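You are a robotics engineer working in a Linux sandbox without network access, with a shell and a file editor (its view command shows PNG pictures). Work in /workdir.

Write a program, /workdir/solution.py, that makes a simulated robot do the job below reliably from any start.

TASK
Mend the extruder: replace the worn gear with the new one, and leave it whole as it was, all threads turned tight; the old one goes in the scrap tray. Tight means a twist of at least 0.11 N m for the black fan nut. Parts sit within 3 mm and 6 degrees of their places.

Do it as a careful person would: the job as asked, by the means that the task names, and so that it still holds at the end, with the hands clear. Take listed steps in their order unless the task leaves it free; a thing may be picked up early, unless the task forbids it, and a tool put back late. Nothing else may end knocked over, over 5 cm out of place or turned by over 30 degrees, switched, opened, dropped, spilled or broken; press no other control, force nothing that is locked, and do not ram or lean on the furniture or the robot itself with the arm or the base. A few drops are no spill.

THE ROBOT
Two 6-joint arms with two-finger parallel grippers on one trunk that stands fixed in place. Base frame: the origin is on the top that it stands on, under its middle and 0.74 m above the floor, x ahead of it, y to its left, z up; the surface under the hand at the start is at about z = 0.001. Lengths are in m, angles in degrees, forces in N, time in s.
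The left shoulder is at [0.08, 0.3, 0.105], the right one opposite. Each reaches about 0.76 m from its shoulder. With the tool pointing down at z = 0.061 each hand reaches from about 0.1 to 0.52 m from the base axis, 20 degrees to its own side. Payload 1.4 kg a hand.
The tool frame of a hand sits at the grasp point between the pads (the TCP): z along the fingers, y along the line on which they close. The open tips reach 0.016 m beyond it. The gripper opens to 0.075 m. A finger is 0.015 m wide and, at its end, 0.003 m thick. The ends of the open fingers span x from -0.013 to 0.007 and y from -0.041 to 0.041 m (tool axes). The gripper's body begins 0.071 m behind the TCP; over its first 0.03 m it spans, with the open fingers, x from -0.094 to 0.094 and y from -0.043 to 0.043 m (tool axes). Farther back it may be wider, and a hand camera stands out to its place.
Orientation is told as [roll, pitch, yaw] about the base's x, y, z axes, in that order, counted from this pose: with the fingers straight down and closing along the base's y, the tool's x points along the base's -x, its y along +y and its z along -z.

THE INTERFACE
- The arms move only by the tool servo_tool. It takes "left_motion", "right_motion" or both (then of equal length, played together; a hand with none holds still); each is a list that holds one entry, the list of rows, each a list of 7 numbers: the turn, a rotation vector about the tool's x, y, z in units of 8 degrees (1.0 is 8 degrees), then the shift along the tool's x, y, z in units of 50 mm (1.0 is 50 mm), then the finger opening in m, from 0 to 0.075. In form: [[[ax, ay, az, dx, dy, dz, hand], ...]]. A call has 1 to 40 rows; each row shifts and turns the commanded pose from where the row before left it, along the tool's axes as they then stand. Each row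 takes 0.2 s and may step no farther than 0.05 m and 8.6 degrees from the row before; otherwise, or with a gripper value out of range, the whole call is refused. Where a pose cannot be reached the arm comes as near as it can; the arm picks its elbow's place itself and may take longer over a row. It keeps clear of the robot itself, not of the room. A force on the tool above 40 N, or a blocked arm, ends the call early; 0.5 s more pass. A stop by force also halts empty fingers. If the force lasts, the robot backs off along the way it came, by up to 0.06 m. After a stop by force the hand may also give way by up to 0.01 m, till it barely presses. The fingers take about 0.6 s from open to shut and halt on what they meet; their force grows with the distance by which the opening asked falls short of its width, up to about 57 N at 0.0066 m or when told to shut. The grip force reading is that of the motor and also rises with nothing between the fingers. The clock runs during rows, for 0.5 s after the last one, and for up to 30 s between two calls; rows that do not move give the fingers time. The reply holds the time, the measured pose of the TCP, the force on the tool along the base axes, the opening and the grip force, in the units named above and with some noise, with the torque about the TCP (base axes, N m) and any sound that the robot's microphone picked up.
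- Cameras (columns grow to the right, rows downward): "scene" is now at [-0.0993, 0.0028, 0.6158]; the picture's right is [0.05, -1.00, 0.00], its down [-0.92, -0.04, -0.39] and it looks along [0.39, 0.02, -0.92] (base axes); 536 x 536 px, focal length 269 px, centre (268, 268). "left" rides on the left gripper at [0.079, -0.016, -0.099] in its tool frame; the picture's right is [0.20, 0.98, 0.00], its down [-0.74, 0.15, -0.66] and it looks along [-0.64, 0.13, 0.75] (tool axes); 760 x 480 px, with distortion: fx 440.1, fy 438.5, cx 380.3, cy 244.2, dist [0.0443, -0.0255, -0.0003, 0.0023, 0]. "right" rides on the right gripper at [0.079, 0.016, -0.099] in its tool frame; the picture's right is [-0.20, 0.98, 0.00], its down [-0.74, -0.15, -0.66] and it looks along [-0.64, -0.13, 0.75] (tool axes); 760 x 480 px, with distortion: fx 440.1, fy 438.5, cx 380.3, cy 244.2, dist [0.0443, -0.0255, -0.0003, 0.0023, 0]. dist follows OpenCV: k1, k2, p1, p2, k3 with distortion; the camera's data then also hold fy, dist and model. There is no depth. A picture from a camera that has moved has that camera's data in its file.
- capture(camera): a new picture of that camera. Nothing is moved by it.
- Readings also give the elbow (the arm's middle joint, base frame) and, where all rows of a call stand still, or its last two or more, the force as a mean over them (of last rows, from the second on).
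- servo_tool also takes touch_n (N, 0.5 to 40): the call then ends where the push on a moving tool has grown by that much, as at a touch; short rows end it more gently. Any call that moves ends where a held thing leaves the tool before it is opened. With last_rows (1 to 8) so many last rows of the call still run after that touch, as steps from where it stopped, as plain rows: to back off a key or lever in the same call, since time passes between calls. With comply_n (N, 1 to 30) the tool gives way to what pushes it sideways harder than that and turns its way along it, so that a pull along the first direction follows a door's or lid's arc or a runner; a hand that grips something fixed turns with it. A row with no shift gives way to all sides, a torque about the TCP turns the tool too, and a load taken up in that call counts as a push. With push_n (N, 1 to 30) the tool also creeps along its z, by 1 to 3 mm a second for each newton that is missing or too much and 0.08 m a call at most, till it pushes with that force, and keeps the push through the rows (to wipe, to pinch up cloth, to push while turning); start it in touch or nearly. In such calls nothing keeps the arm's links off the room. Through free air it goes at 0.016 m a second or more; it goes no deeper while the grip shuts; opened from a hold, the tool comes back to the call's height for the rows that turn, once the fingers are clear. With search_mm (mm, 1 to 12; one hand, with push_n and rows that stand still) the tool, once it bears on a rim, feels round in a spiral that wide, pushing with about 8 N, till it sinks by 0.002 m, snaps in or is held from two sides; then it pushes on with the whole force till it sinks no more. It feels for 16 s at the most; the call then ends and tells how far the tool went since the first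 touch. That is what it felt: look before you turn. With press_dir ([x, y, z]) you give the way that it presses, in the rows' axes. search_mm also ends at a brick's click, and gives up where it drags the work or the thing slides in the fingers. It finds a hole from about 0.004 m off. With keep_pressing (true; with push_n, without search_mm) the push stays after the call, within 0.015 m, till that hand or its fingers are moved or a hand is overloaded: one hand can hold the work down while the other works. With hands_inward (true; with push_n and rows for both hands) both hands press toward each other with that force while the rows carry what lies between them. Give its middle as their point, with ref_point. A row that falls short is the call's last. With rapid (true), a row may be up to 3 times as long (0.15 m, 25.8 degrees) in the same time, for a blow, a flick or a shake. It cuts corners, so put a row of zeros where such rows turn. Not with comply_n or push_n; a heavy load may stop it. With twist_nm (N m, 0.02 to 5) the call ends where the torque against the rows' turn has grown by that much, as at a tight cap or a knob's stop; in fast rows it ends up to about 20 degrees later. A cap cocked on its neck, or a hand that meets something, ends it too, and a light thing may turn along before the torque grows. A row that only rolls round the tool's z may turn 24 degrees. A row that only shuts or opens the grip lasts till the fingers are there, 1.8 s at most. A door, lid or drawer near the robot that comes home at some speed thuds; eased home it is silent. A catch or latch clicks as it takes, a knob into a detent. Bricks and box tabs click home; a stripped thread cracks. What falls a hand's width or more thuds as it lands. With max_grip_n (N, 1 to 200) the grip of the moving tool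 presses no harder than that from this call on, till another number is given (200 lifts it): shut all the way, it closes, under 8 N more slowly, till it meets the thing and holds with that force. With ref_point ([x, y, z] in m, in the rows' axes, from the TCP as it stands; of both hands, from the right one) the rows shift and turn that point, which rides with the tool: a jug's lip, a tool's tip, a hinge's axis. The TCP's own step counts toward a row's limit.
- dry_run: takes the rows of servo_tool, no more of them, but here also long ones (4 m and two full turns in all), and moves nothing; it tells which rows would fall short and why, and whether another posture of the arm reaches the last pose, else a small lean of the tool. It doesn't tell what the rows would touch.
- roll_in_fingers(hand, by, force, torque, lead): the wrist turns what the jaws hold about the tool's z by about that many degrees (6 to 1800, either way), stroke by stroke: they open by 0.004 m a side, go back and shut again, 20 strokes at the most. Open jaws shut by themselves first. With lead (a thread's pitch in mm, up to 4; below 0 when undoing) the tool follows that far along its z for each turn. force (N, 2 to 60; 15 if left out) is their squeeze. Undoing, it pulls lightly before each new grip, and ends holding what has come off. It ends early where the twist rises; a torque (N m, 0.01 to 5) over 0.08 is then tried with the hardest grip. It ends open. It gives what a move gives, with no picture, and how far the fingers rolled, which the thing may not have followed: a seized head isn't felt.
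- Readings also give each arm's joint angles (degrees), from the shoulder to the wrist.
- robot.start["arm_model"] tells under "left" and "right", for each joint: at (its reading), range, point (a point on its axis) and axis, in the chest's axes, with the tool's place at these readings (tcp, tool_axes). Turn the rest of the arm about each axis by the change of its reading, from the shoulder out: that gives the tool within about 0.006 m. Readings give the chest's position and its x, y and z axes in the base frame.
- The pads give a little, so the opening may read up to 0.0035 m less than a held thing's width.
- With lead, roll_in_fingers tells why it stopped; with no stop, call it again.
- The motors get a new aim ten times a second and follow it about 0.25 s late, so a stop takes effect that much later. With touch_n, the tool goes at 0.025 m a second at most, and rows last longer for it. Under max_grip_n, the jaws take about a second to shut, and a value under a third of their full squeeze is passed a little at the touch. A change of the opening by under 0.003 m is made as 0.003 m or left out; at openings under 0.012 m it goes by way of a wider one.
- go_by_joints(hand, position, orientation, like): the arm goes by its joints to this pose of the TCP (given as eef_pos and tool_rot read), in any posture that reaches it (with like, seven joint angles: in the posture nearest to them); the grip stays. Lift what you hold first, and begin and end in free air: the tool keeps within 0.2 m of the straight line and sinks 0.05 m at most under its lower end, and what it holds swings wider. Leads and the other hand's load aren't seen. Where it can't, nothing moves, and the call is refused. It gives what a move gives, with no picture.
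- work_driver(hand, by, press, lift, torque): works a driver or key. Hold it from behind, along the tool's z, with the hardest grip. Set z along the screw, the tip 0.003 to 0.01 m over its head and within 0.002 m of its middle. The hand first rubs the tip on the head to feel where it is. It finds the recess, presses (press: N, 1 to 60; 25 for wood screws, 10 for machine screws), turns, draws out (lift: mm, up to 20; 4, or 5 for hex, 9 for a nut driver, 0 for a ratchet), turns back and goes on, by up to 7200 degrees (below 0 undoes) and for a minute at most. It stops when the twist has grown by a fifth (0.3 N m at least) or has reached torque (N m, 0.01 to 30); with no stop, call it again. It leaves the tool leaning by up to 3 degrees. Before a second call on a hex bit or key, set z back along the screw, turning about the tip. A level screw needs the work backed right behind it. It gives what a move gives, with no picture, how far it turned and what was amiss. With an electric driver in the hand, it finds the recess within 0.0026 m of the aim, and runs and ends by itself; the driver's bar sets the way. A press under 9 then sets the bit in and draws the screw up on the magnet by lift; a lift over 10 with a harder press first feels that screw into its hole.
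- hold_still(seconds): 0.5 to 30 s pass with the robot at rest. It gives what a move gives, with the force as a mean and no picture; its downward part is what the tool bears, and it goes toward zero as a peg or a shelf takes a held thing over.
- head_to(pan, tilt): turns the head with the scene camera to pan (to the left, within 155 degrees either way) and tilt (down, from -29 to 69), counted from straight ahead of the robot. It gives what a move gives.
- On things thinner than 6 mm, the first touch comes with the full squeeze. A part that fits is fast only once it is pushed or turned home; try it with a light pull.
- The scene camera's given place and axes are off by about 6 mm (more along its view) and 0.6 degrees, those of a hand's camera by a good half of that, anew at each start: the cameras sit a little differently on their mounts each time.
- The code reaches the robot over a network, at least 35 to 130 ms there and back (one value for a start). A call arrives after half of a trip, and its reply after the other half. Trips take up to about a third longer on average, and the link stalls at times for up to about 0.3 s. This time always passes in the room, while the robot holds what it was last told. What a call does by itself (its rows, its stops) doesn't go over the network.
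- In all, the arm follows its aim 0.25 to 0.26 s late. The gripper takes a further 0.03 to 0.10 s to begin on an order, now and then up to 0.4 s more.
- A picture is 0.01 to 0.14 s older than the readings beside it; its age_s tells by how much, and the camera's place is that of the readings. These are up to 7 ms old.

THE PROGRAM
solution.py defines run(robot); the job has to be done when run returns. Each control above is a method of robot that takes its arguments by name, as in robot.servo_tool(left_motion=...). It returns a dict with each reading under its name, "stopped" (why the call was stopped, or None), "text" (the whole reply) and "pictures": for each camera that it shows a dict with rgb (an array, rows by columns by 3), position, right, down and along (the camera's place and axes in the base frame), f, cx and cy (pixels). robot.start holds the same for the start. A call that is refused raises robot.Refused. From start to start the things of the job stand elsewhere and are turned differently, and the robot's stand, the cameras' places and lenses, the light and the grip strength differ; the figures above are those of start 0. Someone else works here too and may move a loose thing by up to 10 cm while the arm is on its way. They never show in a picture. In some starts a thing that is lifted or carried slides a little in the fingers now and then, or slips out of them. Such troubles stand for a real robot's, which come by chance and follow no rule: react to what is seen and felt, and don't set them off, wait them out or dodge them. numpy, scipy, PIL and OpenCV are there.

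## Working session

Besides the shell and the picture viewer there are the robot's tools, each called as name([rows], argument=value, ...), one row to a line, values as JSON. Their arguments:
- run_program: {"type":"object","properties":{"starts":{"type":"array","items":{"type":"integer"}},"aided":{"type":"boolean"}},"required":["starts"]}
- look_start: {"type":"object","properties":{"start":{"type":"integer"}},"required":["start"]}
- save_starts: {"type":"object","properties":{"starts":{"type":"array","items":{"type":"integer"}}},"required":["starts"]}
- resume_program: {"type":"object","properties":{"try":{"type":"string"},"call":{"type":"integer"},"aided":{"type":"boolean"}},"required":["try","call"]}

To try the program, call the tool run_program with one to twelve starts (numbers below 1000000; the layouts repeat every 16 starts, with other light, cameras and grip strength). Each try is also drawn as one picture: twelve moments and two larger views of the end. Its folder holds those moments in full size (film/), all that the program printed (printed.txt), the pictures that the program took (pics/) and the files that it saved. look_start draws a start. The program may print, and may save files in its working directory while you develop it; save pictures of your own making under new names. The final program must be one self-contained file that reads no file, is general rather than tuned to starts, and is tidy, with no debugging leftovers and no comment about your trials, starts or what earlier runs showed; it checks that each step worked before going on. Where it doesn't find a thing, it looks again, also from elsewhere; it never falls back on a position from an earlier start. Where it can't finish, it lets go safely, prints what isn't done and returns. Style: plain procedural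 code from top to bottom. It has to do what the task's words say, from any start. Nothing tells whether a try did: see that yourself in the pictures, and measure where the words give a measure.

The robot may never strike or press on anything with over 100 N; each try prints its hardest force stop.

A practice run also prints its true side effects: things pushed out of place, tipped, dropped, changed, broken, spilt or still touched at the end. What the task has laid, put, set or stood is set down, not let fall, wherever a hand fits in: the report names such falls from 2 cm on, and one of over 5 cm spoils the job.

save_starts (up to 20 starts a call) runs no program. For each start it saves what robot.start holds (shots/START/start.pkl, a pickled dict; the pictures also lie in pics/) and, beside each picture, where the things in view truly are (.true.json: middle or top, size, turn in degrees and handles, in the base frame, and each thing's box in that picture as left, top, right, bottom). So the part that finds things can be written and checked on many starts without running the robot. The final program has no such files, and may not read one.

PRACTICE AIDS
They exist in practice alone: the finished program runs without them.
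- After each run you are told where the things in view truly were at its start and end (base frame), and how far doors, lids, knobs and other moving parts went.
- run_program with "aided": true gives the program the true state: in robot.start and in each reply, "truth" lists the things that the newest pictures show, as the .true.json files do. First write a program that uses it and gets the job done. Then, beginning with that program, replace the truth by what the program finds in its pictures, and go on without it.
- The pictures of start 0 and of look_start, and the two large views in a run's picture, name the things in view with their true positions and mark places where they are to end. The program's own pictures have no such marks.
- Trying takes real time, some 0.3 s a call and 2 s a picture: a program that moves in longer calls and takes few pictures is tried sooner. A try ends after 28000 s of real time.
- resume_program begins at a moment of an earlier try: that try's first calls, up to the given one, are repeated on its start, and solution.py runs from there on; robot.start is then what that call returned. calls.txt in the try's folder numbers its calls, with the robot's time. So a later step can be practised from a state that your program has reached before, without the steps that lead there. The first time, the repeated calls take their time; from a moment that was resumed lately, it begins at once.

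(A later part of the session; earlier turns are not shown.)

```bash
cd /workdir; cat dev/p6.py
```

```text
# ---------------------------------------------------------------- taking hold

def grasp_pose(part, P, yaw, lean):
    """The hand's pose for holding a part at P; yaw counts from the part's own x."""
    middle = part.height - part.bite / 2 + 0.006 * np.sin(lean * DEG)
    return P @ hand_pose(UP * middle, yaw, lean) @ pose(UP * part.bite / 2)


def seat_merit(arm, part, yaw, lean):
    """How well the arm reaches a part's seat and the top of the studs with this grasp."""
    seat = job.extruder @ part.seat
    turns = (0, STROKE / 2, STROKE) if part.kind == "nut" else (0,)
    return min(reach_of(arm, grasp_pose(part, seat, yaw - turn, lean), part.clear - seat[2, 3]) for turn in turns)


def plan_grasps(arm):
    """Choose each part's grasp: plates by their sides, gears and bearing along the gap between the posts."""
    for part in job.parts:
        ahead = bearing_of(arm, job.extruder[:3, 3]) - yaw_of(job.extruder) + STROKE / 2
        yaws = {"nut": (ahead, ahead - 20, ahead + 20), "gear": (-55, 125), "bearing": (-50, 130)}.get(part.kind, (0,))
        part.grasp = first_good([(yaw, lean) for lean in LEANS for yaw in yaws], lambda grasp: seat_merit(arm, part, *grasp))
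        note('grasp', part.name, part.grasp)
        if part.grasp is None:
            raise Trouble(f"the seat of the {part.name} is out of reach")
        yaw, best = part.grasp
        part.leans = [lean for lean in sorted(LEANS, key=lambda lean: abs(lean - best)) if seat_merit(arm, part, yaw, lean) > 0.5] or [best]


def upright_grasps(arm, part, P):
    """Hand poses round a part that stands upright: those that will also do at its seat, and others."""
    ahead = bearing_of(arm, P[:3, 3]) - yaw_of(P)
    yaws = ahead + np.array(TURNS) if part.round else part.grasp[0] + np.array([0, 90, -90, 180])
    return ((grasp_pose(part, P, yaw, lean) for lean in part.leans for yaw in (yaws if part.round else yaws[:1])),
            (grasp_pose(part, P, yaw, lean) for lean in (*LEANS, 32, 40) for yaw in yaws))


def slanting_grasp(part, P, yaw, lean):
    """The hand's pose for holding a part that lies anyhow; a plate is taken near the edge that faces the hand."""
    T = hand_pose((0, 0, 0), yaw, lean)
    toward_hand = np.clip(-(inv(P) @ T)[:2, 2] / 0.6, -1, 1)
    T = shifted(T, apply(P, (*toward_hand * max(part.half - 0.009, 0), part.height / 2)) + T[:3, 2] * 0.0035)
    return shifted(T, UP * max(level_of(part, P) + 0.002 - finger_level(T), 0))


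def slanting_grasps(arm, part, P):
    if not part.round:
        yaws = [np.arctan2(y, x) / DEG + turn for x, y, z in P[:3, :3].T if abs(z) < 0.4 for turn in (90, -90)]
    elif abs(P[2, 2]) < 0.98:
        yaws = np.arctan2(P[1, 2], P[0, 2]) / DEG + np.array([0, 180, 90, -90, 20, -20, 160, -160])
    else:
        yaws = bearing_of(arm, P[:3, 3]) + np.array(TURNS)
    return (slanting_grasp(part, P, yaw, lean) for lean in (0, -12, 12, -24, 24, -34, 34, -40, 40, -48, 48) for yaw in yaws)


def grasps_of(arm, part, P):
    """Sets of hand poses round a part. With the first, it can be fitted or set down a quarter turn nearer upright."""
    if tilt_of(P) < 3:
        return *upright_grasps(arm, part, P), slanting_grasps(arm, part, P)

    def askew(T):
        angle = tilt_of(inv(P @ part.flip) @ T)
        return round(min(angle, 180 - angle) if part.reversible else angle)

    poses = [T for T in slanting_grasps(arm, part, P) if not grounded(T)]
    return sorted((T for T in poses if askew(T) < (57 if tilt_of(P) < 120 else 143)), key=askew), poses


def plan_pick(part):
    """The arm and its hand's pose for picking up a loose part; in a tight spot, the fingers may be stopped short."""
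    for short, least in ((0, 0.5), (0, 0.25), (0.008, 0.25)):
        for arm in sorted(job.arms, key=lambda arm: len(arm.dead_ends) // 3):
            for options in grasps_of(arm, part, part.pose):
                best = first_good(options, lambda T: room(arm, shifted(T, UP * short), 0.035, part), least)
                if best is not None:
                    return arm, best
    forget_dead_ends()
    if any(np.linalg.norm(point - footing(part, part.pose)) < 0.01 for point in job.letdowns):
        drag(part)
    give_up_place(part, f"the fingers cannot get at the {part.name}")


def drag(part):
    """Draw a part that is hemmed in toward the open, with the shut fingertips on its top."""
    place, ways = footing(part, part.pose), arc((0, 0, 0), 0.025, 12)[:, :3]
    top = np.r_[place[:2], corners_of(part, part.pose)[:, 2].max()]
    way = ways[gaps(place + ways + UP * 0.004, part).argmax()]
    for arm in job.arms:
        poses = (hand_pose(top, bearing_of(arm, top) + turn, lean) for lean in (0, 12, -12, 24, -24, 36, -36, 46) for turn in TURNS)
        T = first_good(poses, lambda T: min(room(arm, shifted(T, way * share), 0.035, part, True) for share in (0, 0.5, 1)))
        if T is not None:
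            note('DRAG', arm.side, part.name, way / MM)
            switch_to(arm)
            grip(arm, 0.003)
            travel(arm, shifted(T, UP * 0.035))
            lower(arm, shifted(T, UP * -0.008))
            slide(arm, shifted(where(arm), way), 0.004, push_n=4, press_dir=(-where(arm)[2, :3]).tolist())
            return


def forget_dead_ends():
    for arm in job.arms:
        arm.dead_ends.clear()


def give_up_place(part, reason):
    job.letdowns.append(footing(part, part.pose))
    part.place = "lost"
    raise Mishap(reason)


def check_table(arm, part):
    """Look at a loose part from close by, and correct its pose."""
    view = look(arm)
    P = spot(part, view, footing(part, part.pose), 0.04)[0]
    truth(part)
    if P is None:
        give_up_place(part, f"the {part.name} is not where it was")
    take_note(part, P, view)


def close_in(arm, part, target, deeper=0.0):
    """Lower the open fingers round a part to a pose, or deeper; returns the height that is left."""
    above = shifted(target, UP * (corners_of(part, part.pose)[:, 2].max() + 0.005 - finger_level(target)))
    slide(arm, above)
    settle(arm, above, 0.8 * MM, 2)
    return lower(arm, shifted(target, UP * -deeper))


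def take_hold(arm, part, force=GRIP):
    """Shut the fingers on a part, across it or end to end."""
    across = abs((inv(where(arm)) @ part.pose)[1, 2]) < 0.7
    grip(arm, 0.0, force)
    arm.span = width(arm)
    if abs(arm.span - (2 * part.half if across else part.height) + MM) > 3 * MM:
        grip(arm, part.opening)
        raise Mishap(f"the fingers missed the {part.name}")


def carry(arm, part):
    """From now on the part rides in the fingers, which have squared and centred it."""
    hold = inv(where(arm)) @ part.pose
    side = hold[1, :3] * (1, 1, 0) if part.round and abs(hold[1, 2]) < 0.7 else hold[1, :3] * (abs(hold[1, :3]) == abs(hold[1, :3]).max())
    hold = turned(hold, np.cross(hold[:3, :3] @ side, (0, 1, 0)) / np.linalg.norm(side), apply(hold, part.middle))
    hold[1, 3] -= apply(hold, part.middle)[1]
    if part.round:
        hold = hold @ upright((0, 0, 0), facing(inv(hold)) - part.grasp[0])
    arm.held, arm.hold, arm.hold_seen = part, hold, False
    part.place, part.fell = "hand", False
    forget_dead_ends()


def release(arm, place):
    part, arm.held = arm.held, None
    part.place, part.pose = place, where(arm) @ arm.hold
    grip(arm, part.opening)


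def over_seat(part, foot):
    """A part's pose straight above its seat."""
    return job.extruder @ pose(UP * (foot - part.seat[2, 3])) @ part.seat


def draw_out(arm, part, foot):
    """Lift the hand straight up from a part's height, and on to where it is clear of the studs."""
    here = where(arm)
    stopped = slide(arm, shifted(here, UP * (part.clear - foot)), 0.005)
    return stopped or part.clear < HOVER and slide(arm, eased(arm, shifted(here, UP * (HOVER - foot))), 0.008)


def reach_in(arm, part, grasp):
    """Put the open fingers round a part that is on the extruder."""
    grip(arm, part.opening)
    above = eased(arm, grasp_pose(part, over_seat(part, HOVER), *grasp))
    travel(arm, above)
    if not check_extruder(arm, part):
        raise Mishap(f"the {part.name} is not on the extruder")
    if not settle(arm, above, 0.004, 0):
        travel(arm, above)
    settle(arm, above, MM)
    if part.clear < HOVER:
        slide(arm, grasp_pose(part, over_seat(part, part.clear), *grasp), 0.008)
        sight(arm, part)
    part.pose = over_seat(part, part.seat[2, 3] if part.place == "seat" else part.pose[2, 3])
    left = close_in(arm, part, grasp_pose(part, part.pose, *grasp))
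    if left > 0.7 * part.bite:
        raise Mishap(f"the fingers did not get round the {part.name}")
    settle(arm, shifted(grasp_pose(part, part.pose, *grasp), UP * max(left, 0) * (part.kind == "gear")), tries=2)
    state(arm, 'round ' + part.name)


def get_round(arm, part, grasp):
    """Put the open fingers round a loose part; where it lies flat, they first feel for the table beside it."""
    level = level_of(part, part.pose)
    gap = finger_level(part.pose @ grasp) - level
    if abs(lean_of(part.pose)) > 1 or gap > 0.015 or part.place == "astray":
        close_in(arm, part, part.pose @ grasp)
        return
    close_in(arm, part, part.pose @ grasp, gap + 0.009)
    felt = finger_level(where(arm))
    note('level', felt / MM, 'believed', level / MM)
    if felt > level + 0.009:
        raise Mishap(f"the fingers did not get round the {part.name}")
    before = part.pose = shifted(part.pose, UP * (felt - level))
    part.sure = True
    check_table(arm, part)
    if steps(before, part.pose, 0.006) > 2:
        raise Mishap(f"the {part.name} lies otherwise than it seemed")
    slide(arm, part.pose @ grasp)
    settle(arm, part.pose @ grasp, 0.8 * MM, 2)


def pick_loose(part):
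    """Pick up a part from wherever it lies, with the arm that can get at it."""
    for _ in range(3):
        arm, T = plan_pick(part)
        switch_to(arm)
        grip(arm, part.opening + 0.004)
        grasp, believed = inv(part.pose) @ T, part.pose
        note('PICK', arm.side, part.name, part.place, 'tilt', tilt_of(part.pose), 'hand', wrapped(facing(T) - bearing_of(arm, T[:3, 3])), np.arcsin(T[2, 0]) / DEG)
        try:
            travel(arm, shifted(T, UP * 0.035))
            check_table(arm, part)
            if steps(believed, part.pose, 0.008) < 1:
                get_round(arm, part, grasp)
                state(arm, 'round ' + part.name)
                take_hold(arm, part)
                break
        except Mishap:
            if not dead_end(arm, T):
                arm.dead_ends.append(T)
            raise
    else:
        arm.dead_ends.append(T)
        raise Mishap(f"the {part.name} looks different each time")
    rise = max(0.012, part.clear - level_of(part, part.pose)) if part.place == "astray" else 0.012
    carry(arm, part)
    slide(arm, shifted(where(arm), UP * rise), touch_n=15)
    if tilt_of(part.pose) < 3:
        check_hold(arm, look(arm))


def pick_from_extruder(arm, part):
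    if part.kind == "nut":
        unscrew(arm, part)
    else:
        reach_in(arm, part, part.grasp)
        take_hold(arm, part)
    carry(arm, part)
    free = shifted(where(arm), UP * max(part.mouth + 0.003 - foot_of(arm), 0))
    stopped = slide(arm, free, 0.005)
    if not stopped and part.kind not in ("nut", "gear"):
        # A nudge sideways, just above the shaft or the studs, strips off the next part if it clings.
        slide(arm, free @ pose((0, 0.004, 0)), 0.002)
        slide(arm, free)
    if stopped or draw_out(arm, part, foot_of(arm)):
        raise Mishap(f"the {part.name} does not come off")
    check_hold(arm, look(arm))


# ---------------------------------------------------------------- the nuts

def stroke(arm, part, start, end, lift=0.0, **options):
    """Turn the hand round a nut from one yaw to another; returns why it was stopped."""
    shares = np.linspace(0, 1, int(abs(end - start) / (20 if options.get("rapid") else 8)) + 2)
    poses = [grasp_pose(part, shifted(part.pose, UP * lift * s), start + s * (end - start), part.grasp[1]) for s in shares]
    path = [read_of(arm, T) for T in poses]
    if options.get("rapid"):
        path.insert(0, read_pose(arm))
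    return play(arm, path + path[-1:] * 3, **options)


def swing_back(arm, part, to, turns):
    """Let go of a nut that has made so many turns, and go back for a new grip."""
    grip(arm, part.opening)
    part.pose[2, 3] = max(part.pose[2, 3] + turns * PITCH, part.seat[2, 3])
    stroke(arm, part, to + wrapped(facing(where(arm)) - yaw_of(part.pose) - to), to, rapid=True)
    settle(arm, grasp_pose(part, part.pose, to, part.grasp[1]), 1.2 * MM, 2)


def unscrew(arm, part):
    """Undo a nut stroke by stroke under a light pull, until it follows the pull."""
    end, lean = part.grasp
    reach_in(arm, part, (end - STROKE, lean))
    part.tight = False
    for k in range(45):
        take_hold(arm, part)
        hold, level = inv(where(arm)) @ part.pose, tip_of(where(arm))[2]
        stroke(arm, part, end - STROKE, end, 3 * MM)
        state(arm, f'undo {k} rise %.1f' % ((tip_of(where(arm))[2] - level) / MM))
        if tip_of(where(arm))[2] - level > 2 * MM and not slide(arm, shifted(where(arm), UP * 4 * MM), touch_n=4):
            if tip_of(where(arm))[2] - level > 5 * MM:
                part.pose = where(arm) @ hold
                return
        swing_back(arm, part, end - STROKE, STROKE / 360)
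    raise Mishap("a nut does not come off")


def tighten(arm, part, friction):
    """Turn a nut on in small steps with the hardest grip; says whether its twist has reached TIGHT."""
    take_hold(arm, part, 200)
    twists = [0.0]
    for yaw in part.grasp[0] - np.arange(0, STROKE, 7.5):
        stroke(arm, part, yaw, yaw - 7.5)
        twists.append(reading(arm, "moment")[2] - friction)
        if np.mean(twists[-2:]) >= TIGHT:
            break
    note('twists', np.array(twists), 'friction', friction)
    return np.mean(twists[-2:]) >= TIGHT


def screw_on(arm, part):
    """Run a nut down its stud, and tighten it."""
    start, free_twists = part.grasp[0], []
    reach_in(arm, part, part.grasp)
    for k in range(45):
        take_hold(arm, part)
        stopped = stroke(arm, part, start, start - STROKE, -1.5 * MM, twist_nm=0.08)
        twist, friction = reading(arm, "moment")[2], np.median(free_twists + [0.02])
        state(arm, f'do {k}')
        swing_back(arm, part, start, -STROKE / 360)
        if not stopped and twist < friction + 0.1:
            free_twists.append(twist)
        elif tighten(arm, part, friction):
            grip(arm, part.opening)
            slide(arm, shifted(where(arm), UP * 0.018))
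            part.tight = check_extruder(arm, part) and part.place == "seat"
            return
        else:
            swing_back(arm, part, start, -STROKE / 360)
    raise Mishap("a nut does not get tight")


# ---------------------------------------------------------------- putting down

def set_down(arm, P):
    """Lower the held part to pose P until it stands, let go, and see where it is."""
    part = arm.held
    travel(arm, shifted(P @ inv(arm.hold), UP * 0.022))
    if arm.hold_seen:
        check_hold(arm, look(arm))
        slide(arm, shifted(P @ inv(arm.hold), UP * 0.01))
    if lower(arm, shifted(P @ inv(arm.hold), UP * -0.012)) > (0.02 if arm.hold_seen else 0.028):
        job.letdowns.append(footing(part, P))
        raise Mishap(f"something is in the way of the {part.name}")
    part.sure = arm.hold_seen and tilt_of(P) < 15
    release(arm, "table" if part.sure else "lost")
    part.pose = stood(part, flattened(part.pose, np.zeros(3)), footing(part, part.pose))
    slide(arm, shifted(where(arm), UP * 0.035))
    if part.sure:
        check_table(arm, part)
    else:
        search(part)


def ways_down(arm):
    """Poses at the origin in which the held part may be let go, the hand at yaw 0; the most upright come first."""
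    part, ways = arm.held, []
    for lean in range(-54, 55, 2):
        P = hand_pose((0, 0, 0), 0, lean) @ arm.hold
        quarters, askew = round(tilt_of(P) / 90) % (2 if part.reversible else 4), abs(lean_of(P))
        P = stood(part, flattened(P, np.zeros(3)) if askew < 2 else P, np.zeros(3))
        if askew < (5 if quarters == 1 and not part.round else 18) and not grounded(shifted(P @ inv(arm.hold), UP * FLOOR)):
            ways.append((quarters, round(askew), abs(lean), P))
    return [way[-1] for way in sorted(ways, key=lambda way: way[:3])]


def park(arm):
    """Stand the held part on a bare place of the table, as upright as the hand allows and ready to be taken again."""
    part, main = arm.held, job.arms[0]
    size = part.half * (1 if part.round else 1.4)
    places = job.bare[(job.bare[:, 3] > size + 0.008) & (gaps(job.bare[:, :3]) > size + 0.018), :3]
    places = places[(np.linalg.norm(places, axis=1) > MAST + 0.11) & ~over(job.tray, TRAY, places)]
    for point in job.letdowns:
        places = places[np.linalg.norm(places - point, axis=1) > size + 0.02]
    from_work, from_main, from_arm = (np.linalg.norm((places - point)[:, :2], axis=1)
                                      for point in (job.extruder[:3, 3], main.points[0], arm.points[0]))
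    awkward = np.maximum(0.21 - places[:, 0], 0) + np.maximum(from_arm - 0.38, 0)
    places = places[np.argsort(np.abs(from_work - 0.13) + 0.7 * np.abs(from_main - 0.3) + awkward)]
    places = places[:120] if arm.hold_seen and arm is main else places[::5][:120]

    def merit(P):
        fits = room(arm, P @ inv(arm.hold), 0.04, part)
        if fits <= 0.25:
            return 0
        P = stood(part, flattened(P, np.zeros(3)), footing(part, P))
        again = grasps_of(main, part, alike(part, P, P))[0]
        return min(fits, max([0.3] + [room(main, T, 0.04, part) for T in islice(again, 2 if tilt_of(P) < 3 else 12)]))

    ways, arm.held, P = ways_down(arm), None, None
    while ways and P is None:
        way = ways.pop(0)
        P = first_good((upright(point, bearing_of(arm, point) + turn) @ way for point in places for turn in TURNS), merit)
    arm.held = part
    if P is None:
        raise Trouble(f"there is no room to put the {part.name} down")
    note('park at', rel(P), yaw_of(P), 'tilt', tilt_of(P), 'hand', wrapped(facing(P @ inv(arm.hold)) - bearing_of(arm, P[:3, 3])), np.arcsin((P @ inv(arm.hold))[2, 0]) / DEG)
    set_down(arm, P)


def look_at_tray(arm):
    """See where the tray stands now."""
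    points = search_places(job.tray[:3, 3])
    for _ in range(30):
        point = points.pop(0) if points else job.tray[:3, 3]
        T = viewpoint(arm, point)
        if T is not None:
            travel(arm, T)
            view = look(arm)
            mask_out(view, corners_of(arm.held, view.tool @ arm.hold), 6)
            tray = find_tray(view, point, 0.2, 2 * MM)
            if tray is not None:
                job.tray = tray
                if np.linalg.norm(tray[:3, 3] - point) < 0.03:
                    return
                points.insert(0, tray[:3, 3])
    raise Trouble("the scrap tray is nowhere to be seen")


def scrap(arm):
    """Put the held part in the tray; it goes in aslant where the arm cannot stand it upright."""
    look_at_tray(arm)
    part = arm.held
    ways = [hand_pose((0, 0, 0), 0, lean) @ arm.hold for lean in range(0, 37, 6)]
    points = apply(job.tray, [(along, 0, TRAY_FLOOR) for along in (0, 0.02, -0.02)])
    options = (stood(part, upright(point, bearing_of(arm, point) + turn) @ way, point)
               for way in sorted(ways, key=lambda way: abs(lean_of(way))) for point in points for turn in TURNS)
    P = first_good(options, lambda P: room(arm, shifted(P @ inv(arm.hold), UP * 0.007), 0.03, part))
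    if P is None:
        raise Trouble("the scrap tray is out of reach")
    note('scrap at', rel(P), tilt_of(P))
    set_down(arm, P)


def suits_seat(arm):
    """Whether the held part can be fitted as it lies in the fingers."""
    part, T = arm.held, job.extruder @ arm.held.seat @ inv(arm.hold)
    turned_by = wrapped(facing(inv(arm.hold)) - part.grasp[0])
    return arm.hold_seen and abs(turned_by) < 20 and tilt_of(arm.hold) > 150 and reach_of(arm, T, part.clear - part.seat[2, 3]) > 0.25


def foot_of(arm):
    return (where(arm) @ arm.hold)[2, 3]


def feel_in(arm, until):
    """Feel round for the hole under a light push; says whether the held part's foot sank below a height."""
    before = where(arm) @ arm.hold
    play(arm, [np.eye(4)] * 3, push_n=5, search_mm=5, press_dir=(-where(arm)[2, :3]).tolist())
    state(arm, 'searched foot %.1f' % (foot_of(arm) / MM))
    return foot_of(arm) < until and np.linalg.norm((where(arm) @ arm.hold - before)[:2, 3]) < 0.005


def measure_hold(arm):
    view = sight(arm)
    if view is None:
        raise Mishap("the extruder cannot be made out")
    check_hold(arm, view)
    if not arm.hold_seen:
        raise Mishap(f"the {arm.held.name} cannot be made out in the fingers")


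def thread_on(arm):
    """Slip the held part over its studs or the shaft, lower it as far as it goes, and let go."""
    part = arm.held
    caught = part.mouth - 0.004

    def at(foot):
        return over_seat(part, foot) @ inv(arm.hold)

    travel(arm, eased(arm, at(HOVER)))
    measure_hold(arm)
    if part.clear < HOVER:
        settle(arm, eased(arm, at(HOVER)), MM)
        slide(arm, at(part.clear), 0.008)
        slide(arm, at(part.mouth + 0.006))
        measure_hold(arm)
    for _ in range(4):
        settle(arm, at(part.mouth + 0.003), 0.5 * MM)
        state(arm, 'at mouth')
        lower(arm, at(part.mouth - 0.007))
        if foot_of(arm) < caught or feel_in(arm, caught):
            break
        slide(arm, at(part.mouth + 0.006))
        measure_hold(arm)
    else:
        raise Mishap(f"the {part.name} does not slip on")
    if part.kind != "nut":
        for _ in range(2):
            lower(arm, shifted(where(arm), UP * (part.seat[2, 3] - 0.003 - foot_of(arm))))
            if foot_of(arm) < part.seat[2, 3] + 0.004 or feel_in(arm, part.seat[2, 3] + 0.004):
                break
    note('let go at', foot_of(arm) / MM)
    release(arm, "threaded")
    draw_out(arm, part, part.pose[2, 3])
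    if not check_extruder(arm, part):
        raise Mishap(f"the {part.name} is not on the extruder")


# ---------------------------------------------------------------- the job

def back_off(arm):
    """After a mishap, draw the hand straight up; what does not come along is let go."""
    for _ in range(2):
        if not arm.held and width(arm) < OPEN - 0.01:
            grip(arm, max(arm.opening, width(arm) + 0.006))
        here = where(arm)
        over = np.linalg.norm((tip_of(here) - job.extruder[:3, 3])[:2]) < 0.05
        rise = max(HOVER + 0.012 - tip_of(here)[2], 0.003) if over else 0.03
        try:
            if not slide(arm, eased(arm, shifted(here, UP * rise)), touch_n=10):
                return
            if arm.held and over:
                release(arm, "lost")
        except Mishap as mishap:
            print(mishap)


def in_place(part, goal):
    """Whether a part is at its goal for good: set down there, not fallen, and tight if it is a nut."""
    if goal == "seat" and part.kind == "nut":
        return part.tight
    return part.place == goal and (goal == "table" or not part.fell)


def bring(part, goal):
    """Bring a part to the table, the tray or its seat, from wherever it is."""
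    main = job.arms[0]
    for attempt in range(24):
        try:
            if part.place == "lost":
                search(part)
            if part.place in ("seat", "threaded") and not in_place(part, goal):
                switch_to(main)
                (screw_on if goal == "seat" and part.kind == "nut" else pick_from_extruder)(main, part)
            elif part.place != "hand" and not in_place(part, goal):
                pick_loose(part)
            if part.place == "hand":
                if goal == "seat" and job.arm is main and attempt % 4 != 3 and suits_seat(main):
                    thread_on(main)
                else:
                    (scrap if goal == "tray" else park)(job.arm)
            if in_place(part, goal):
                note('DONE', part.name, goal); checkpoint()
                return
        except Mishap as mishap:
            print(f"{mishap}; trying again")
            note('MISHAP', str(mishap))
            back_off(job.arm)
    raise Trouble(f"the {part.name} could not be brought to the {goal}")


def leave(arm):
    """Put down what the hand holds, and take it clear of the work."""
    for attempt in range(5):
        try:
            back_off(arm)
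            if arm.held and attempt < 3:
                park(arm)
            elif arm.held:
                lower(arm, shifted(where(arm), UP * (FLOOR - foot_of(arm))))
                release(arm, "lost")
                back_off(arm)
            travel(arm, arm.aside)
            return
        except (Mishap, Trouble, job.robot.Refused) as problem:
            print(f"the hand is not yet clear: {problem}")


def run(robot):
    job.robot, job.reply, job.letdowns, job.arm = robot, robot.start, [], None
    job.robot = Counting(robot)
    to_do = [("extruder", "view")]
    try:
        left, right = make_arm("left"), make_arm("right")
        spread_arms((left, right))
        survey()
        job.arms = (left, right) if job.extruder[1, 3] > -0.007 else (right, left)
        job.arm = job.arms[0]
        new, worn, *stack = job.parts
        to_do = [(new, "table")] + [(part, "table") for part in stack[::-1]] + [(worn, "tray"), (new, "seat")]
        to_do += [(part, "seat") for part in stack]
        calibrate(job.arm)
        plan_grasps(job.arm)
        while to_do:
            bring(*to_do[0])
            to_do.pop(0)
        print("The extruder is mended.")
    except (Mishap, Trouble, robot.Refused) as problem:
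        print(f"Stopped: {problem}. Not done:", ", ".join(f"{getattr(part, 'name', part)} to {goal}" for part, goal in to_do))
    if job.arm is not None:
        leave(job.arm)
```

```bash
cd /workdir; tail -20 runs/016_start90/printed.txt; echo ------; tail -30 runs/016_start90/log.txt | cut -c1-220; tail -5 runs/016_start90/calls.txt | cut -c1-250; ls runs/016_start90 | grep -v fit_ | head -40
```

```text
the far nut slipped out of the fingers; trying again
the fan guard slipped out of the fingers; trying again
the cover slipped out of the fingers; trying again
the cover is not where it was; trying again
the fingers cannot get at the cover; trying again
the cover is not where it was; trying again
------
[586 1218]    spot cover [  16.67 -408.48   -1.72] -90.083 tilt 90.0 0.587 False False False
[586 1218]    spot cover [  18.59 -408.63    6.61] -89.74 tilt 90.0 0.575 False False False
[586 1218]    spot cover [  -7.97 -408.7     0.93] -89.775 tilt 90.0 0.709 False False False
[586 1218]    spot cover [  -9.21 -408.79    6.75] -89.533 tilt 90.0 0.655 False False False
[589 1232]      truth extruder cover [-18.  -84.5   2. ] -96.0 0
[589 1232]    spot cover [  53.51 -275.38   -3.08] -65.955 tilt 0.0 0.586 True True True
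[589 1232]    spot cover [  54.34 -275.76   -3.77] -66.069 tilt 0.0 0.594 True True True
[589 1232]    spot cover [  53.81 -275.55   -3.33] -66.083 tilt 0.0 0.594 True True True
[589 1232]    spot cover [  -6.27 -430.12    1.92] -88.092 tilt 0.0 0.552 False False False
[589 1232]    spot cover [  -3.65 -459.07    8.15] -66.389 tilt 19.74 0.56 False False False
[591 1241]      truth extruder cover [-18.  -84.5   2. ] -96.0 0
[593 1247]      truth extruder cover [-18.  -84.5   2. ] -96.0 0
[593 1247]    spot cover [-18.81 127.26  -1.28] -123.252 tilt 23.9 0.57 True True False
[593 1247]    spot cover [-20.32 127.59   9.4 ] -116.219 tilt 0.0 0.562 True True False
[595 1258]      truth extruder cover [-18.  -84.5   2. ] -96.0 0
[595 1258]    spot cover [  52.82 -271.38   -4.71] -66.433 tilt 0.0 0.603 True True True
[595 1258]    spot cover [  52.93 -271.34   -4.74] -66.501 tilt 0.0 0.617 True True True
[595 1258]    spot cover [  52.89 -271.35   -4.68] -66.51 tilt 0.0 0.617 True True True
[595 1258]    spot cover [  51.3  -272.1    -4.15] -66.668 tilt 0.0 0.618 True True True
[595 1258]    spot cover [ 259.94 -384.51    7.57] -106.542 tilt 23.608 0.591 False False False
[597 1267]      truth extruder cover [-18.  -84.5   2. ] -96.0 0
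[597 1267] NOWAY [0.42 0.12 0.07] 87 -36 [-0.03  0.19  0.04] 25 -48
[600 1291]      truth extruder cover [-18.  -84.5   2. ] -96.0 0
[600 1291]    spot cover [-79.93 379.88   2.64] -90.211 tilt 9.348 0.861 False False False
[600 1291]    spot cover [-55.81 378.18   9.78] -96.147 tilt 0.0 0.69 False False False
[600 1291]    spot cover [-107.18  379.14    2.84] -90.247 tilt 9.417 0.809 False False False
[600 1291]    spot cover [-52.5  379.63   9.6 ] -90.51 tilt 0.0 0.687 False False False
[600 1291]    spot cover [168.97 211.59   1.51] -84.862 tilt 11.301 0.607 False True False
[600 1291]    spot cover [-22.16 219.77   0.73] -81.983 tilt 15.347 0.567 False True False
[602 1321]      truth extruder cover [-18.  -84.5   2. ] -96.0 0
598 1285.7 s servo_tool
599 1291.4 s servo_tool
600 1291.5 s capture
601 1321.4 s servo_tool
602 1321.5 s capture
calls.txt
film
film.png
log.txt
pics
printed.txt
snaps.pkl
solution.py
state_137.pkl
state_21.pkl
state_252.pkl
state_282.pkl
state_305.pkl
state_330.pkl
state_360.pkl
state_386.pkl
state_412.pkl
state_448.pkl
state_480.pkl
```

```bash
cd /workdir; grep -n -E "MISHAP|DONE|PICK|SPOT|SLIP|SWITCH|DRAG|park at|NOWAY|HOLD NOT" runs/016_start83/log.txt | cut -c1-200 | head -90; cat dev/dbg.py
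```

```text
37:[21 39]   SPOT new gear [-131.14  -37.77    0.42] tilt 0.0 0.936
38:[21 39] DONE new gear table
71:[134 257] SLIP near nut [-11.1   59.68 130.1 ]
73:[138 261] MISHAP the near nut slipped out of the fingers
88:[144 268]   SPOT near nut [-6.41 57.44  2.56] tilt 0.0 0.838
89:[144 268] DONE near nut table
122:[249 478] SLIP far nut [-23.01  56.88 129.99]
124:[253 482] MISHAP the far nut slipped out of the fingers
149:[259 489]   SPOT far nut [-59.7  150.28   1.41] tilt 0.0 0.922
150:[259 489] DONE far nut table
162:[277 510] park at [ 20. 130.   1.] -30.584 tilt 0.0 hand -0.0 -6.324
175:[285 521]   SPOT fan guard [ 20.24 130.73   0.4 ] tilt 0.0 1.2
177:[285 521] DONE fan guard table
189:[301 541] park at [ 90. 100.   1.] -29.788 tilt 0.0 hand -0.0 -6.405
203:[309 552]   SPOT fan [88.08 99.77  0.75] tilt 0.0 1.062
205:[309 552] DONE fan table
217:[325 573] park at [ 50. 200.   1.] -15.879 tilt 0.0 hand -0.0 -5.821
233:[333 584]   SPOT heat sink [ 49.22 200.01   0.04] tilt 0.0 1.092
235:[333 584] DONE heat sink table
247:[347 606] park at [-30. 200.   1.] -21.088 tilt 0.0 hand 0.0 -6.181
261:[355 617]   SPOT cover [-30.77 199.73   0.19] tilt 0.0 1.146
263:[355 617] DONE cover table
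277:[374 642] park at [-40. 120.   1.] 35.623 tilt 0.0 hand 25.0 -0.005
284:[379 649] MISHAP something is in the way of the bearing
285:[380 651] park at [-90. 110.   1.] 0.672 tilt 0.0 hand -0.0 -0.005
292:[385 661] MISHAP something is in the way of the bearing
293:[386 663] park at [-140.   10.    1.] -20.117 tilt 0.0 hand -0.0 -0.005
300:[391 672] MISHAP something is in the way of the bearing
301:[393 677] SLIP bearing [-28.84  55.79 130.4 ]
303:[397 681] MISHAP the bearing slipped out of the fingers
315:[403 688]   SPOT bearing [-21.59  46.66   7.42] tilt 35.265 0.716
318:[405 691]   SPOT bearing [ 6.87 28.3  55.26] tilt 90.0 0.703
324:[405 691]   SPOT bearing [-1.18 31.54 72.63] tilt 90.0 0.75
341:[407 695]   SPOT bearing [-17.23  49.17   8.34] tilt 0.0 0.69
347:[409 698]   SPOT bearing [-26.07  48.73   8.57] tilt 28.963 0.747
361:[411 701]   SPOT bearing [-18.89  51.79   7.73] tilt 33.113 0.728
370:[413 706]   SPOT bearing [-6.84 79.85  0.81] tilt 90.0 0.655
384:[421 730]   SPOT bearing [-297.63  -34.52    0.51] tilt 42.469 0.892
385:[421 730] DONE bearing table
396:[430 746] MISHAP the worn gear is not on the extruder
488:[457 795]   SPOT worn gear [ 46.94 185.33   1.8 ] tilt 90.0 0.71
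533:[467 825]   SPOT worn gear [ 13.51 142.3    0.33] tilt 34.789 0.63
542:[469 829]   SPOT worn gear [ 51.55 180.73  -0.68] tilt 90.0 0.71
553:[478 856]   SPOT worn gear [ 34.31 212.42   0.47] tilt 90.0 0.63
591:[493 920] PICK left worn gear table tilt 90.0 hand 93.126 -0.0
593:[496 932] MISHAP the worn gear is not where it was
612:[504 945]   SPOT worn gear [ 46.93 184.96   1.93] tilt 90.0 0.69
665:[525 995]   SPOT worn gear [-24.15  58.38   7.4 ] tilt 0.0 0.613
675:[527 1001]   SPOT worn gear [ 32.03 -23.19   8.04] tilt 90.0 0.624
769:[550 1058] PICK left worn gear table tilt 90.0 hand -86.918 -0.0
771:[552 1067] MISHAP the worn gear is not where it was
793:[560 1079]   SPOT worn gear [ 16.77 117.15   0.6 ] tilt 90.0 0.787
857:[581 1129]   SPOT worn gear [-36.38  -0.67   7.85] tilt 0.0 0.614
870:[583 1135]   SPOT worn gear [ 32.42 -25.38   7.86] tilt 90.0 0.615
966:[606 1192] PICK left worn gear table tilt 90.0 hand -87.039 -34.0
968:[608 1200] MISHAP the worn gear is not where it was
1044:[630 1243]   SPOT worn gear [ 25.63 -52.63   7.09] tilt 90.0 0.64
1084:[636 1258]   SPOT worn gear [ 31.82 -42.2    8.63] tilt 90.0 0.64
1087:[638 1264]   SPOT worn gear [ 34.62 213.41   0.73] tilt 90.0 0.61
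1161:[661 1329] SWITCH right
1174:[678 1373] PICK right worn gear table tilt 90.0 hand 42.423 -34.0
1177:[680 1377] MISHAP the worn gear is not where it was
1188:[686 1386]   SPOT worn gear [-28.41  57.48   7.25] tilt 0.0 0.675
1198:[688 1388]   SPOT worn gear [-26.66  56.22   7.72] tilt 0.0 0.662
1227:[692 1393]   SPOT worn gear [-27.21  57.12   7.22] tilt 0.0 0.688
1320:[735 1514] PICK right worn gear table tilt 0.0 hand -76.249 -40.0
1328:[738 1524]   SPOT worn gear [-21.82  51.65   8.5 ] tilt 0.0 0.617
1333:[743 1531] MISHAP the fingers did not get round the worn gear
1334:[746 1535] PICK right worn gear table tilt 0.0 hand -51.004 -40.0
1338:[748 1536]   SPOT worn gear [-23.74  53.61   8.78] tilt 0.0 0.629
1344:[754 1544] MISHAP the fingers did not get round the worn gear
1345:[756 1546] SWITCH left
1346:[761 1562] PICK left worn gear table tilt 0.0 hand 25.763 -40.0
1354:[763 1570] MISHAP the worn gear is not where it was
1488:[793 1642]   SPOT worn gear [ 32.35 137.23   0.74] tilt 90.0 0.61
1513:[799 1659]   SPOT worn gear [ 54.09 194.98   0.88] tilt 90.0 0.69
1572:[820 1730] PICK left worn gear table tilt 90.0 hand 0.518 -0.0
1575:[822 1739] MISHAP the worn gear is not where it was
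1593:[830 1748]   SPOT worn gear [ 16.09 115.99   0.76] tilt 90.0 0.7
1667:[854 1811]   SPOT worn gear [ 32.21 -24.02   7.95] tilt 90.0 0.702
1775:[877 1863] MISHAP the fingers cannot get at the worn gear
1820:[888 1893]   SPOT worn gear [ 19.32 -42.98   8.1 ] tilt 47.81 0.672
1915:[908 1943]   SPOT worn gear [ 59.06 209.26   1.24] tilt 90.0 0.71
1977:[932 2016] PICK left worn gear table tilt 90.0 hand -92.703 -0.0
1979:[934 2025] MISHAP the worn gear is not where it was
1994:[942 2038]   SPOT worn gear [ 30.99 195.24   0.8 ] tilt 90.0 0.71
2006:[946 2044]   SPOT worn gear [ 54.68 194.01   0.81] tilt 90.0 0.75
2035:[958 2071]   SPOT worn gear [ 29.9  211.95   1.44] tilt 34.76 0.61
2078:[965 2094]   SPOT worn gear [ 32.18 -42.31   8.2 ] tilt 90.0 0.64
2182:[988 2151] PICK left worn gear table tilt 90.0 hand 91.203 -0.0
# ---- development helpers
import pickle, base64, os, time
np.set_printoptions(precision=2, suppress=True, linewidth=200)
import sys
LOGFILE = sys.stdout if os.path.exists('/workdir/dev/p1.py') and os.getcwd() == '/workdir/dev' else open('log.txt', 'w')
DBG = SimpleNamespace(n=0, calls=0, truth=[], pics=0)
def note(*a):
    print(f"[{DBG.calls} {job.reply.get('time_s'):.0f}]", *[(round(float(x), 3) if isinstance(x, (float, np.floating)) else x) for x in a], flush=True, file=LOGFILE)
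def overlay(view, edges, z=2, colour=(0, 255, 0)):
    im = cv2.resize(view.rgb, None, fx=z, fy=z, interpolation=cv2.INTER_CUBIC)
    uv = pixels(view, edges[:, :3])
    for u, ok in zip(uv * z + (z - 1) / 2, unmasked(view, uv)):
        cv2.circle(im, (int(round(u[0])), int(round(u[1]))), 1, colour if ok else (255, 0, 255), -1)
    return im
def draw(view, edges, tag=''):
    DBG.n += 1
    im = overlay(view, edges)
    if view.rgb.shape[1] > 700 and tag not in ('far',): im = im[:640, 440:1080]
    cv2.imwrite(f"fit_{DBG.calls:04d}_{DBG.n:03d}_{tag}.jpg", im[:, :, ::-1])
def rel(T):
    return (T[:3, 3] - job.extruder[:3, 3]) / MM
def state(arm, tag=''):
    T = where(arm); r = job.reply
    note(tag, 'tip', (tip_of(T) - job.extruder[:3, 3]) / MM, 'yaw %.1f' % facing(T), 'F', reading(arm, 'ft_force'), 'Mz', reading(arm, 'moment')[2], 'g', r[arm.side + '_grip_width'], r[arm.side + '_finger_force'], (r['stopped'] or '').replace('the force on the tool changed by as much as was asked', 'touch').split('; the c')[0][:90])
class Counting:
    def __init__(s, robot): s.r = robot; s.start = robot.start; s.Refused = robot.Refused
    def __getattr__(s, k):
        f = getattr(s.r, k)
        def g(**kw):
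            DBG.calls += 1
            r = f(**kw)
            if k == 'capture' and getattr(job, 'arm', None) is not None and LOGFILE is not sys.stdout: snapshot()
            if r.get('truth') is not None and k == 'capture': DBG.truth = r['truth']
            if k != 'capture':
                extra = [l for l in r['text'].split('\n') if l.strip() and not l.startswith(('left_', 'right_', 'chest', 'head', 'time_s', 'left joints', 'right joints')) and 'changed by as much' not in l]
                extra = [l for l in extra if 'the force on the tool changed' not in l]
                if extra: note('   >>', ' | '.join(extra)[:300])
            return r
        return g
def true_extruder():
    x, y = job.extruder[:2, 3]
    return np.array([round((x - .005) / .05) * .05 + .005, round((y - .0175) / .05) * .05 + .0175, 0])
def truth(part):
    for t in DBG.truth:
        if 'centre' in t and part.name.split()[-1] in t['name'].split()[-1:] and (part.kind != 'gear' or part.name == t['name']):
            note('     truth', t['name'], (np.array(t['centre']) - UP * part.height / 2 - true_extruder()) / MM, t['yaw'], t['tilt'])
SNAP = None
def snapshot():
    global SNAP
    if SNAP is None: SNAP = open('snaps.pkl', 'wb')
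    a = job.arm
    pickle.dump((DBG.calls, dict(parts=[(p.place, p.pose, p.tight) for p in job.parts], tray=job.tray, extruder=job.extruder, width=width(a), letdowns=job.letdowns, held=a.held and a.held.name,
        arm={k: v for k, v in vars(a).items() if k not in ('held', 'sightings')}, sightings=a.sightings[:5] + a.sightings[5:][-10:])), SNAP); SNAP.flush()
def checkpoint():
    d = {k: v for k, v in vars(job).items() if k not in ('robot',)}
    d['reply'] = {k: v for k, v in job.reply.items() if k != 'pictures'}
    pickle.dump(d, open(f"state_{DBG.calls}.pkl", "wb")); note('checkpoint', DBG.calls)
```

```bash
cd /workdir; for s in 80 81 82 83 84 86 87 88 89 90 92 95; do echo $s $(stat -c %y runs/016_start$s/log.txt | cut -c12-19) $(tail -1 runs/016_start$s/calls.txt) $(du -sh runs/016_start$s | cut -f1); done; ls -la --time-style=full-iso runs/016_start90 | tail -8; df -h /workdir | tail -1; free -g; grep -n -E "MISHAP|DONE|PICK|SPOT|SLIP|SWITCH|DRAG|park at|NOWAY|HOLD NOT" runs/016_start90/log.txt | cut -c1-200 | tail -30
```

```text
80 08:41:43 894 1597.4 s servo_tool 65M
81 09:14:49 1531 3232.1 s servo_tool 180M
82 08:44:16 1037 1750.6 s servo_tool 84M
83 09:20:03 1578 3675.3 s servo_tool 296M
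84 10:46:42 3276 7816.3 s servo_tool 509M
86 08:42:25 944 1675.1 s servo_tool 72M
87 08:42:57 940 1700.8 s servo_tool 76M
88 08:40:12 864 1564.3 s servo_tool 72M
89 08:54:44 1132 2164.7 s servo_tool 110M
90 08:36:56 602 1321.5 s capture 58M
92 08:56:12 1076 2486.9 s servo_tool 134M
95 08:44:04 986 1757.9 s servo_tool 92M
-rw-r--r--  1 agent agent  252181 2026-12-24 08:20:42.211090527 +0000 state_282.pkl
-rw-r--r--  1 agent agent  252413 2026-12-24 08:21:24.153717418 +0000 state_305.pkl
-rw-r--r--  1 agent agent  252661 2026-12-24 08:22:07.709717071 +0000 state_330.pkl
-rw-r--r--  1 agent agent  252910 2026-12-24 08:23:41.062565657 +0000 state_360.pkl
-rw-r--r--  1 agent agent  253396 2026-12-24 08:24:23.205079425 +0000 state_386.pkl
-rw-r--r--  1 agent agent  253875 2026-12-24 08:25:03.772231697 +0000 state_412.pkl
-rw-r--r--  1 agent agent  254832 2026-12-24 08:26:13.083698226 +0000 state_448.pkl
-rw-r--r--  1 agent agent  255554 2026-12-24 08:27:05.156279692 +0000 state_480.pkl
/dev/vda        252G  6.7G   75G   9% /
               total        used        free      shared  buff/cache   available
Mem:               3           0           3           0           0           3
Swap:              0           0           0
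318:[386 738] DONE bearing table
348:[412 774]   SPOT worn gear [ -40.39 -166.65    9.45] tilt 0.0 1.159
350:[412 774] DONE worn gear tray
352:[413 775] PICK left new gear table tilt 0.0 hand 0.0 -0.0
360:[416 780]   SPOT new gear [-151.45   -4.01    0.23] tilt 0.0 1.039
371:[422 787]   SPOT new gear [-152.46   -2.66    2.18] tilt 0.0 1.174
410:[448 834] DONE new gear seat
412:[449 836] PICK left bearing table tilt 0.0 hand -25.0 -0.0
418:[451 840]   SPOT bearing [ 59.06 148.42   1.24] tilt 0.0 1.188
430:[458 848]   SPOT bearing [ 58.34 147.94   1.64] tilt 0.0 1.081
458:[480 877] DONE bearing seat
460:[480 877] SWITCH right
473:[498 918] PICK right cover table tilt 0.0 hand 32.949 -24.0
478:[500 921]   SPOT cover [-22.31 -82.4   -0.18] tilt 0.0 0.616
488:[505 928] MISHAP the cover is not where it was
500:[511 938]   SPOT cover [-21.62 -85.66  -0.8 ] tilt 0.0 0.664
515:[515 964]   SPOT cover [-20.44 -83.96  -1.32] tilt 0.0 0.688
526:[517 969]   SPOT cover [-22.32 -87.65   0.74] tilt 0.0 0.648
545:[519 975]   SPOT cover [-23.1  -85.78  -1.47] tilt 0.0 0.632
550:[525 1000]   SPOT cover [-25.59 -78.23   2.09] tilt 0.0 0.947
551:[525 1000] DRAG left cover [24.15 -6.47  0.  ]
552:[525 1000] SWITCH left
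555:[533 1035] MISHAP the fingers cannot get at the cover
570:[539 1046]   SPOT cover [-14.62 -85.49   2.14] tilt 0.0 0.974
571:[539 1046] SWITCH right
572:[542 1061] PICK right cover table tilt 0.0 hand 33.677 -24.0
577:[544 1068]   SPOT cover [-20.02 -82.05   0.11] tilt 0.0 0.625
586:[550 1076] MISHAP the cover is not where it was
675:[579 1181]   SPOT cover [ -83.09 -187.65    0.59] tilt 20.637 0.639
703:[597 1267] NOWAY [0.42 0.12 0.07] 87 -36 [-0.03  0.19  0.04] 25 -48
```

```bash
cd /workdir; sed -n 262,302p runs/016_start83/log.txt | cut -c1-220; ls runs/016_start83 | grep -E "fit_03[5-9]"
```

```text
[355 617]      truth extruder cover [-30.  197.5   2. ] -111.0 0
[355 617] DONE cover table
[355 617] checkpoint 355
[358 624]    shares [0.77 0.77 0.77 0.78 0.69 0.69]
[358 624] sight 0.776 [ 0.38  0.68 -0.31] [ 0.43  0.22 -0.11]
[358 624]    threaded bearing [ 0.08 -0.04 68.77] 1.178 0.847
[358 624]      truth shaft bearing [-0.   0.5 69. ] -90.0 0
[361 626]    shares [0.72 0.72 0.75 0.75 0.64 0.64]
[361 626] sight 0.752 [ 0.51 -0.36 -0.34] [-0.11  0.11  0.16]
[365 632] lower 0.9 tip [ 0.14  0.62 72.86] yaw -50.3 F [-1.7  2.3 -0.6] Mz 0.0 g 0.022 0.2 
[367 634] round bearing tip [ 0.13  0.03 71.96] yaw -50.0 F [ 0.5 -1.1  1.4] Mz -0.01 g 0.022 0.1 
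[374 642]    swing -2.103
[374 642]    by size [ 1.43 -1.14 -1.55] 
[374 642] hold bearing 0.944 [ 0.21 -0.15  0.03] [ 0. -0.  0.] at [  1.67   1.5  132.17] tilt 7.845
[374 642]      truth shaft bearing [ -0.    1.5 132. ] -90.0 8
[374 642] park at [-40. 120.   1.] 35.623 tilt 0.0 hand 25.0 -0.005
[376 646]    swing -1.024
[376 646]    by size [-0.19  0.04  0.3 ] 
[376 646] hold bearing 0.981 [0.02 0.03 0.01] [ 0. -0.  0.] at [-40.11 118.6   22.9 ] tilt 0.272
[376 646]      truth shaft bearing [-39.  118.5  25. ] -54.0 1
[378 648] lower 24.5 tip [-40.33 119.19  16.48] yaw -14.4 F [0.4 0.  0. ] Mz -0.02 g 0.015 26.0 stopped in row 2 (left hand): touch
[379 649] lower 24.5 tip [-40.24 119.38  16.47] yaw -14.3 F [ 0.5  0.1 -0.1] Mz 0.02 g 0.015 26.9 stopped in row 2 (left hand): touch
[379 649] MISHAP something is in the way of the bearing
[380 651] park at [-90. 110.   1.] 0.672 tilt 0.0 hand -0.0 -0.005
[382 658]    swing -0.774
[382 658]    by size [ 0.18 -0.18 -0.25] 
[382 658] hold bearing 0.887 [ 0.03 -0.07  0.01] [ 0. -0. -0.] at [-89.81 109.77  24.05] tilt 0.144
[382 658]      truth shaft bearing [-89.  110.5  25. ] -89.0 1
[384 660] lower 24.9 tip [-89.89 110.85  16.85] yaw -49.4 F [ 0.8  0.5 -0.3] Mz 0.01 g 0.015 26.2 stopped in row 2 (left hand): touch
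[385 661] lower 24.4 tip [-90.23 111.58  16.38] yaw -49.3 F [0.  0.6 1.1] Mz 0.0 g 0.015 26.5 stopped in row 2 (left hand): touch
[385 661] MISHAP something is in the way of the bearing
[386 663] park at [-140.   10.    1.] -20.117 tilt 0.0 hand -0.0 -0.005
[388 669]    swing -0.219
[388 669]    by size [-0.12  0.23  1.73] 
[388 669] hold bearing 0.981 [ 0.48 -0.73  0.26] [ 0. -0.  0.] at [-139.57    9.69   22.69] tilt 0.05
[388 669]      truth shaft bearing [-140.    12.5   23. ] -109.0 0
[390 671] lower 24.5 tip [-141.02   10.34   16.2 ] yaw -70.4 F [-0.2  0.5  0.4] Mz -0.01 g 0.015 26.6 stopped in row 2 (left hand): touch
[391 672] lower 24.7 tip [-141.51   10.97   16.42] yaw -70.4 F [ 0.3  0.7 -0.1] Mz 0.0 g 0.015 25.8 stopped in row 2 (left hand): touch
[391 672] MISHAP something is in the way of the bearing
[393 677] SLIP bearing [-28.84  55.79 130.4 ]
[394 677]    >> heard: thud
fit_0355_034_spot.jpg
fit_0358_035_sight.jpg
fit_0358_036_thr.jpg
fit_0361_037_sight.jpg
fit_0374_038_hold.jpg
fit_0376_039_hold.jpg
fit_0382_040_hold.jpg
fit_0388_041_hold.jpg
```

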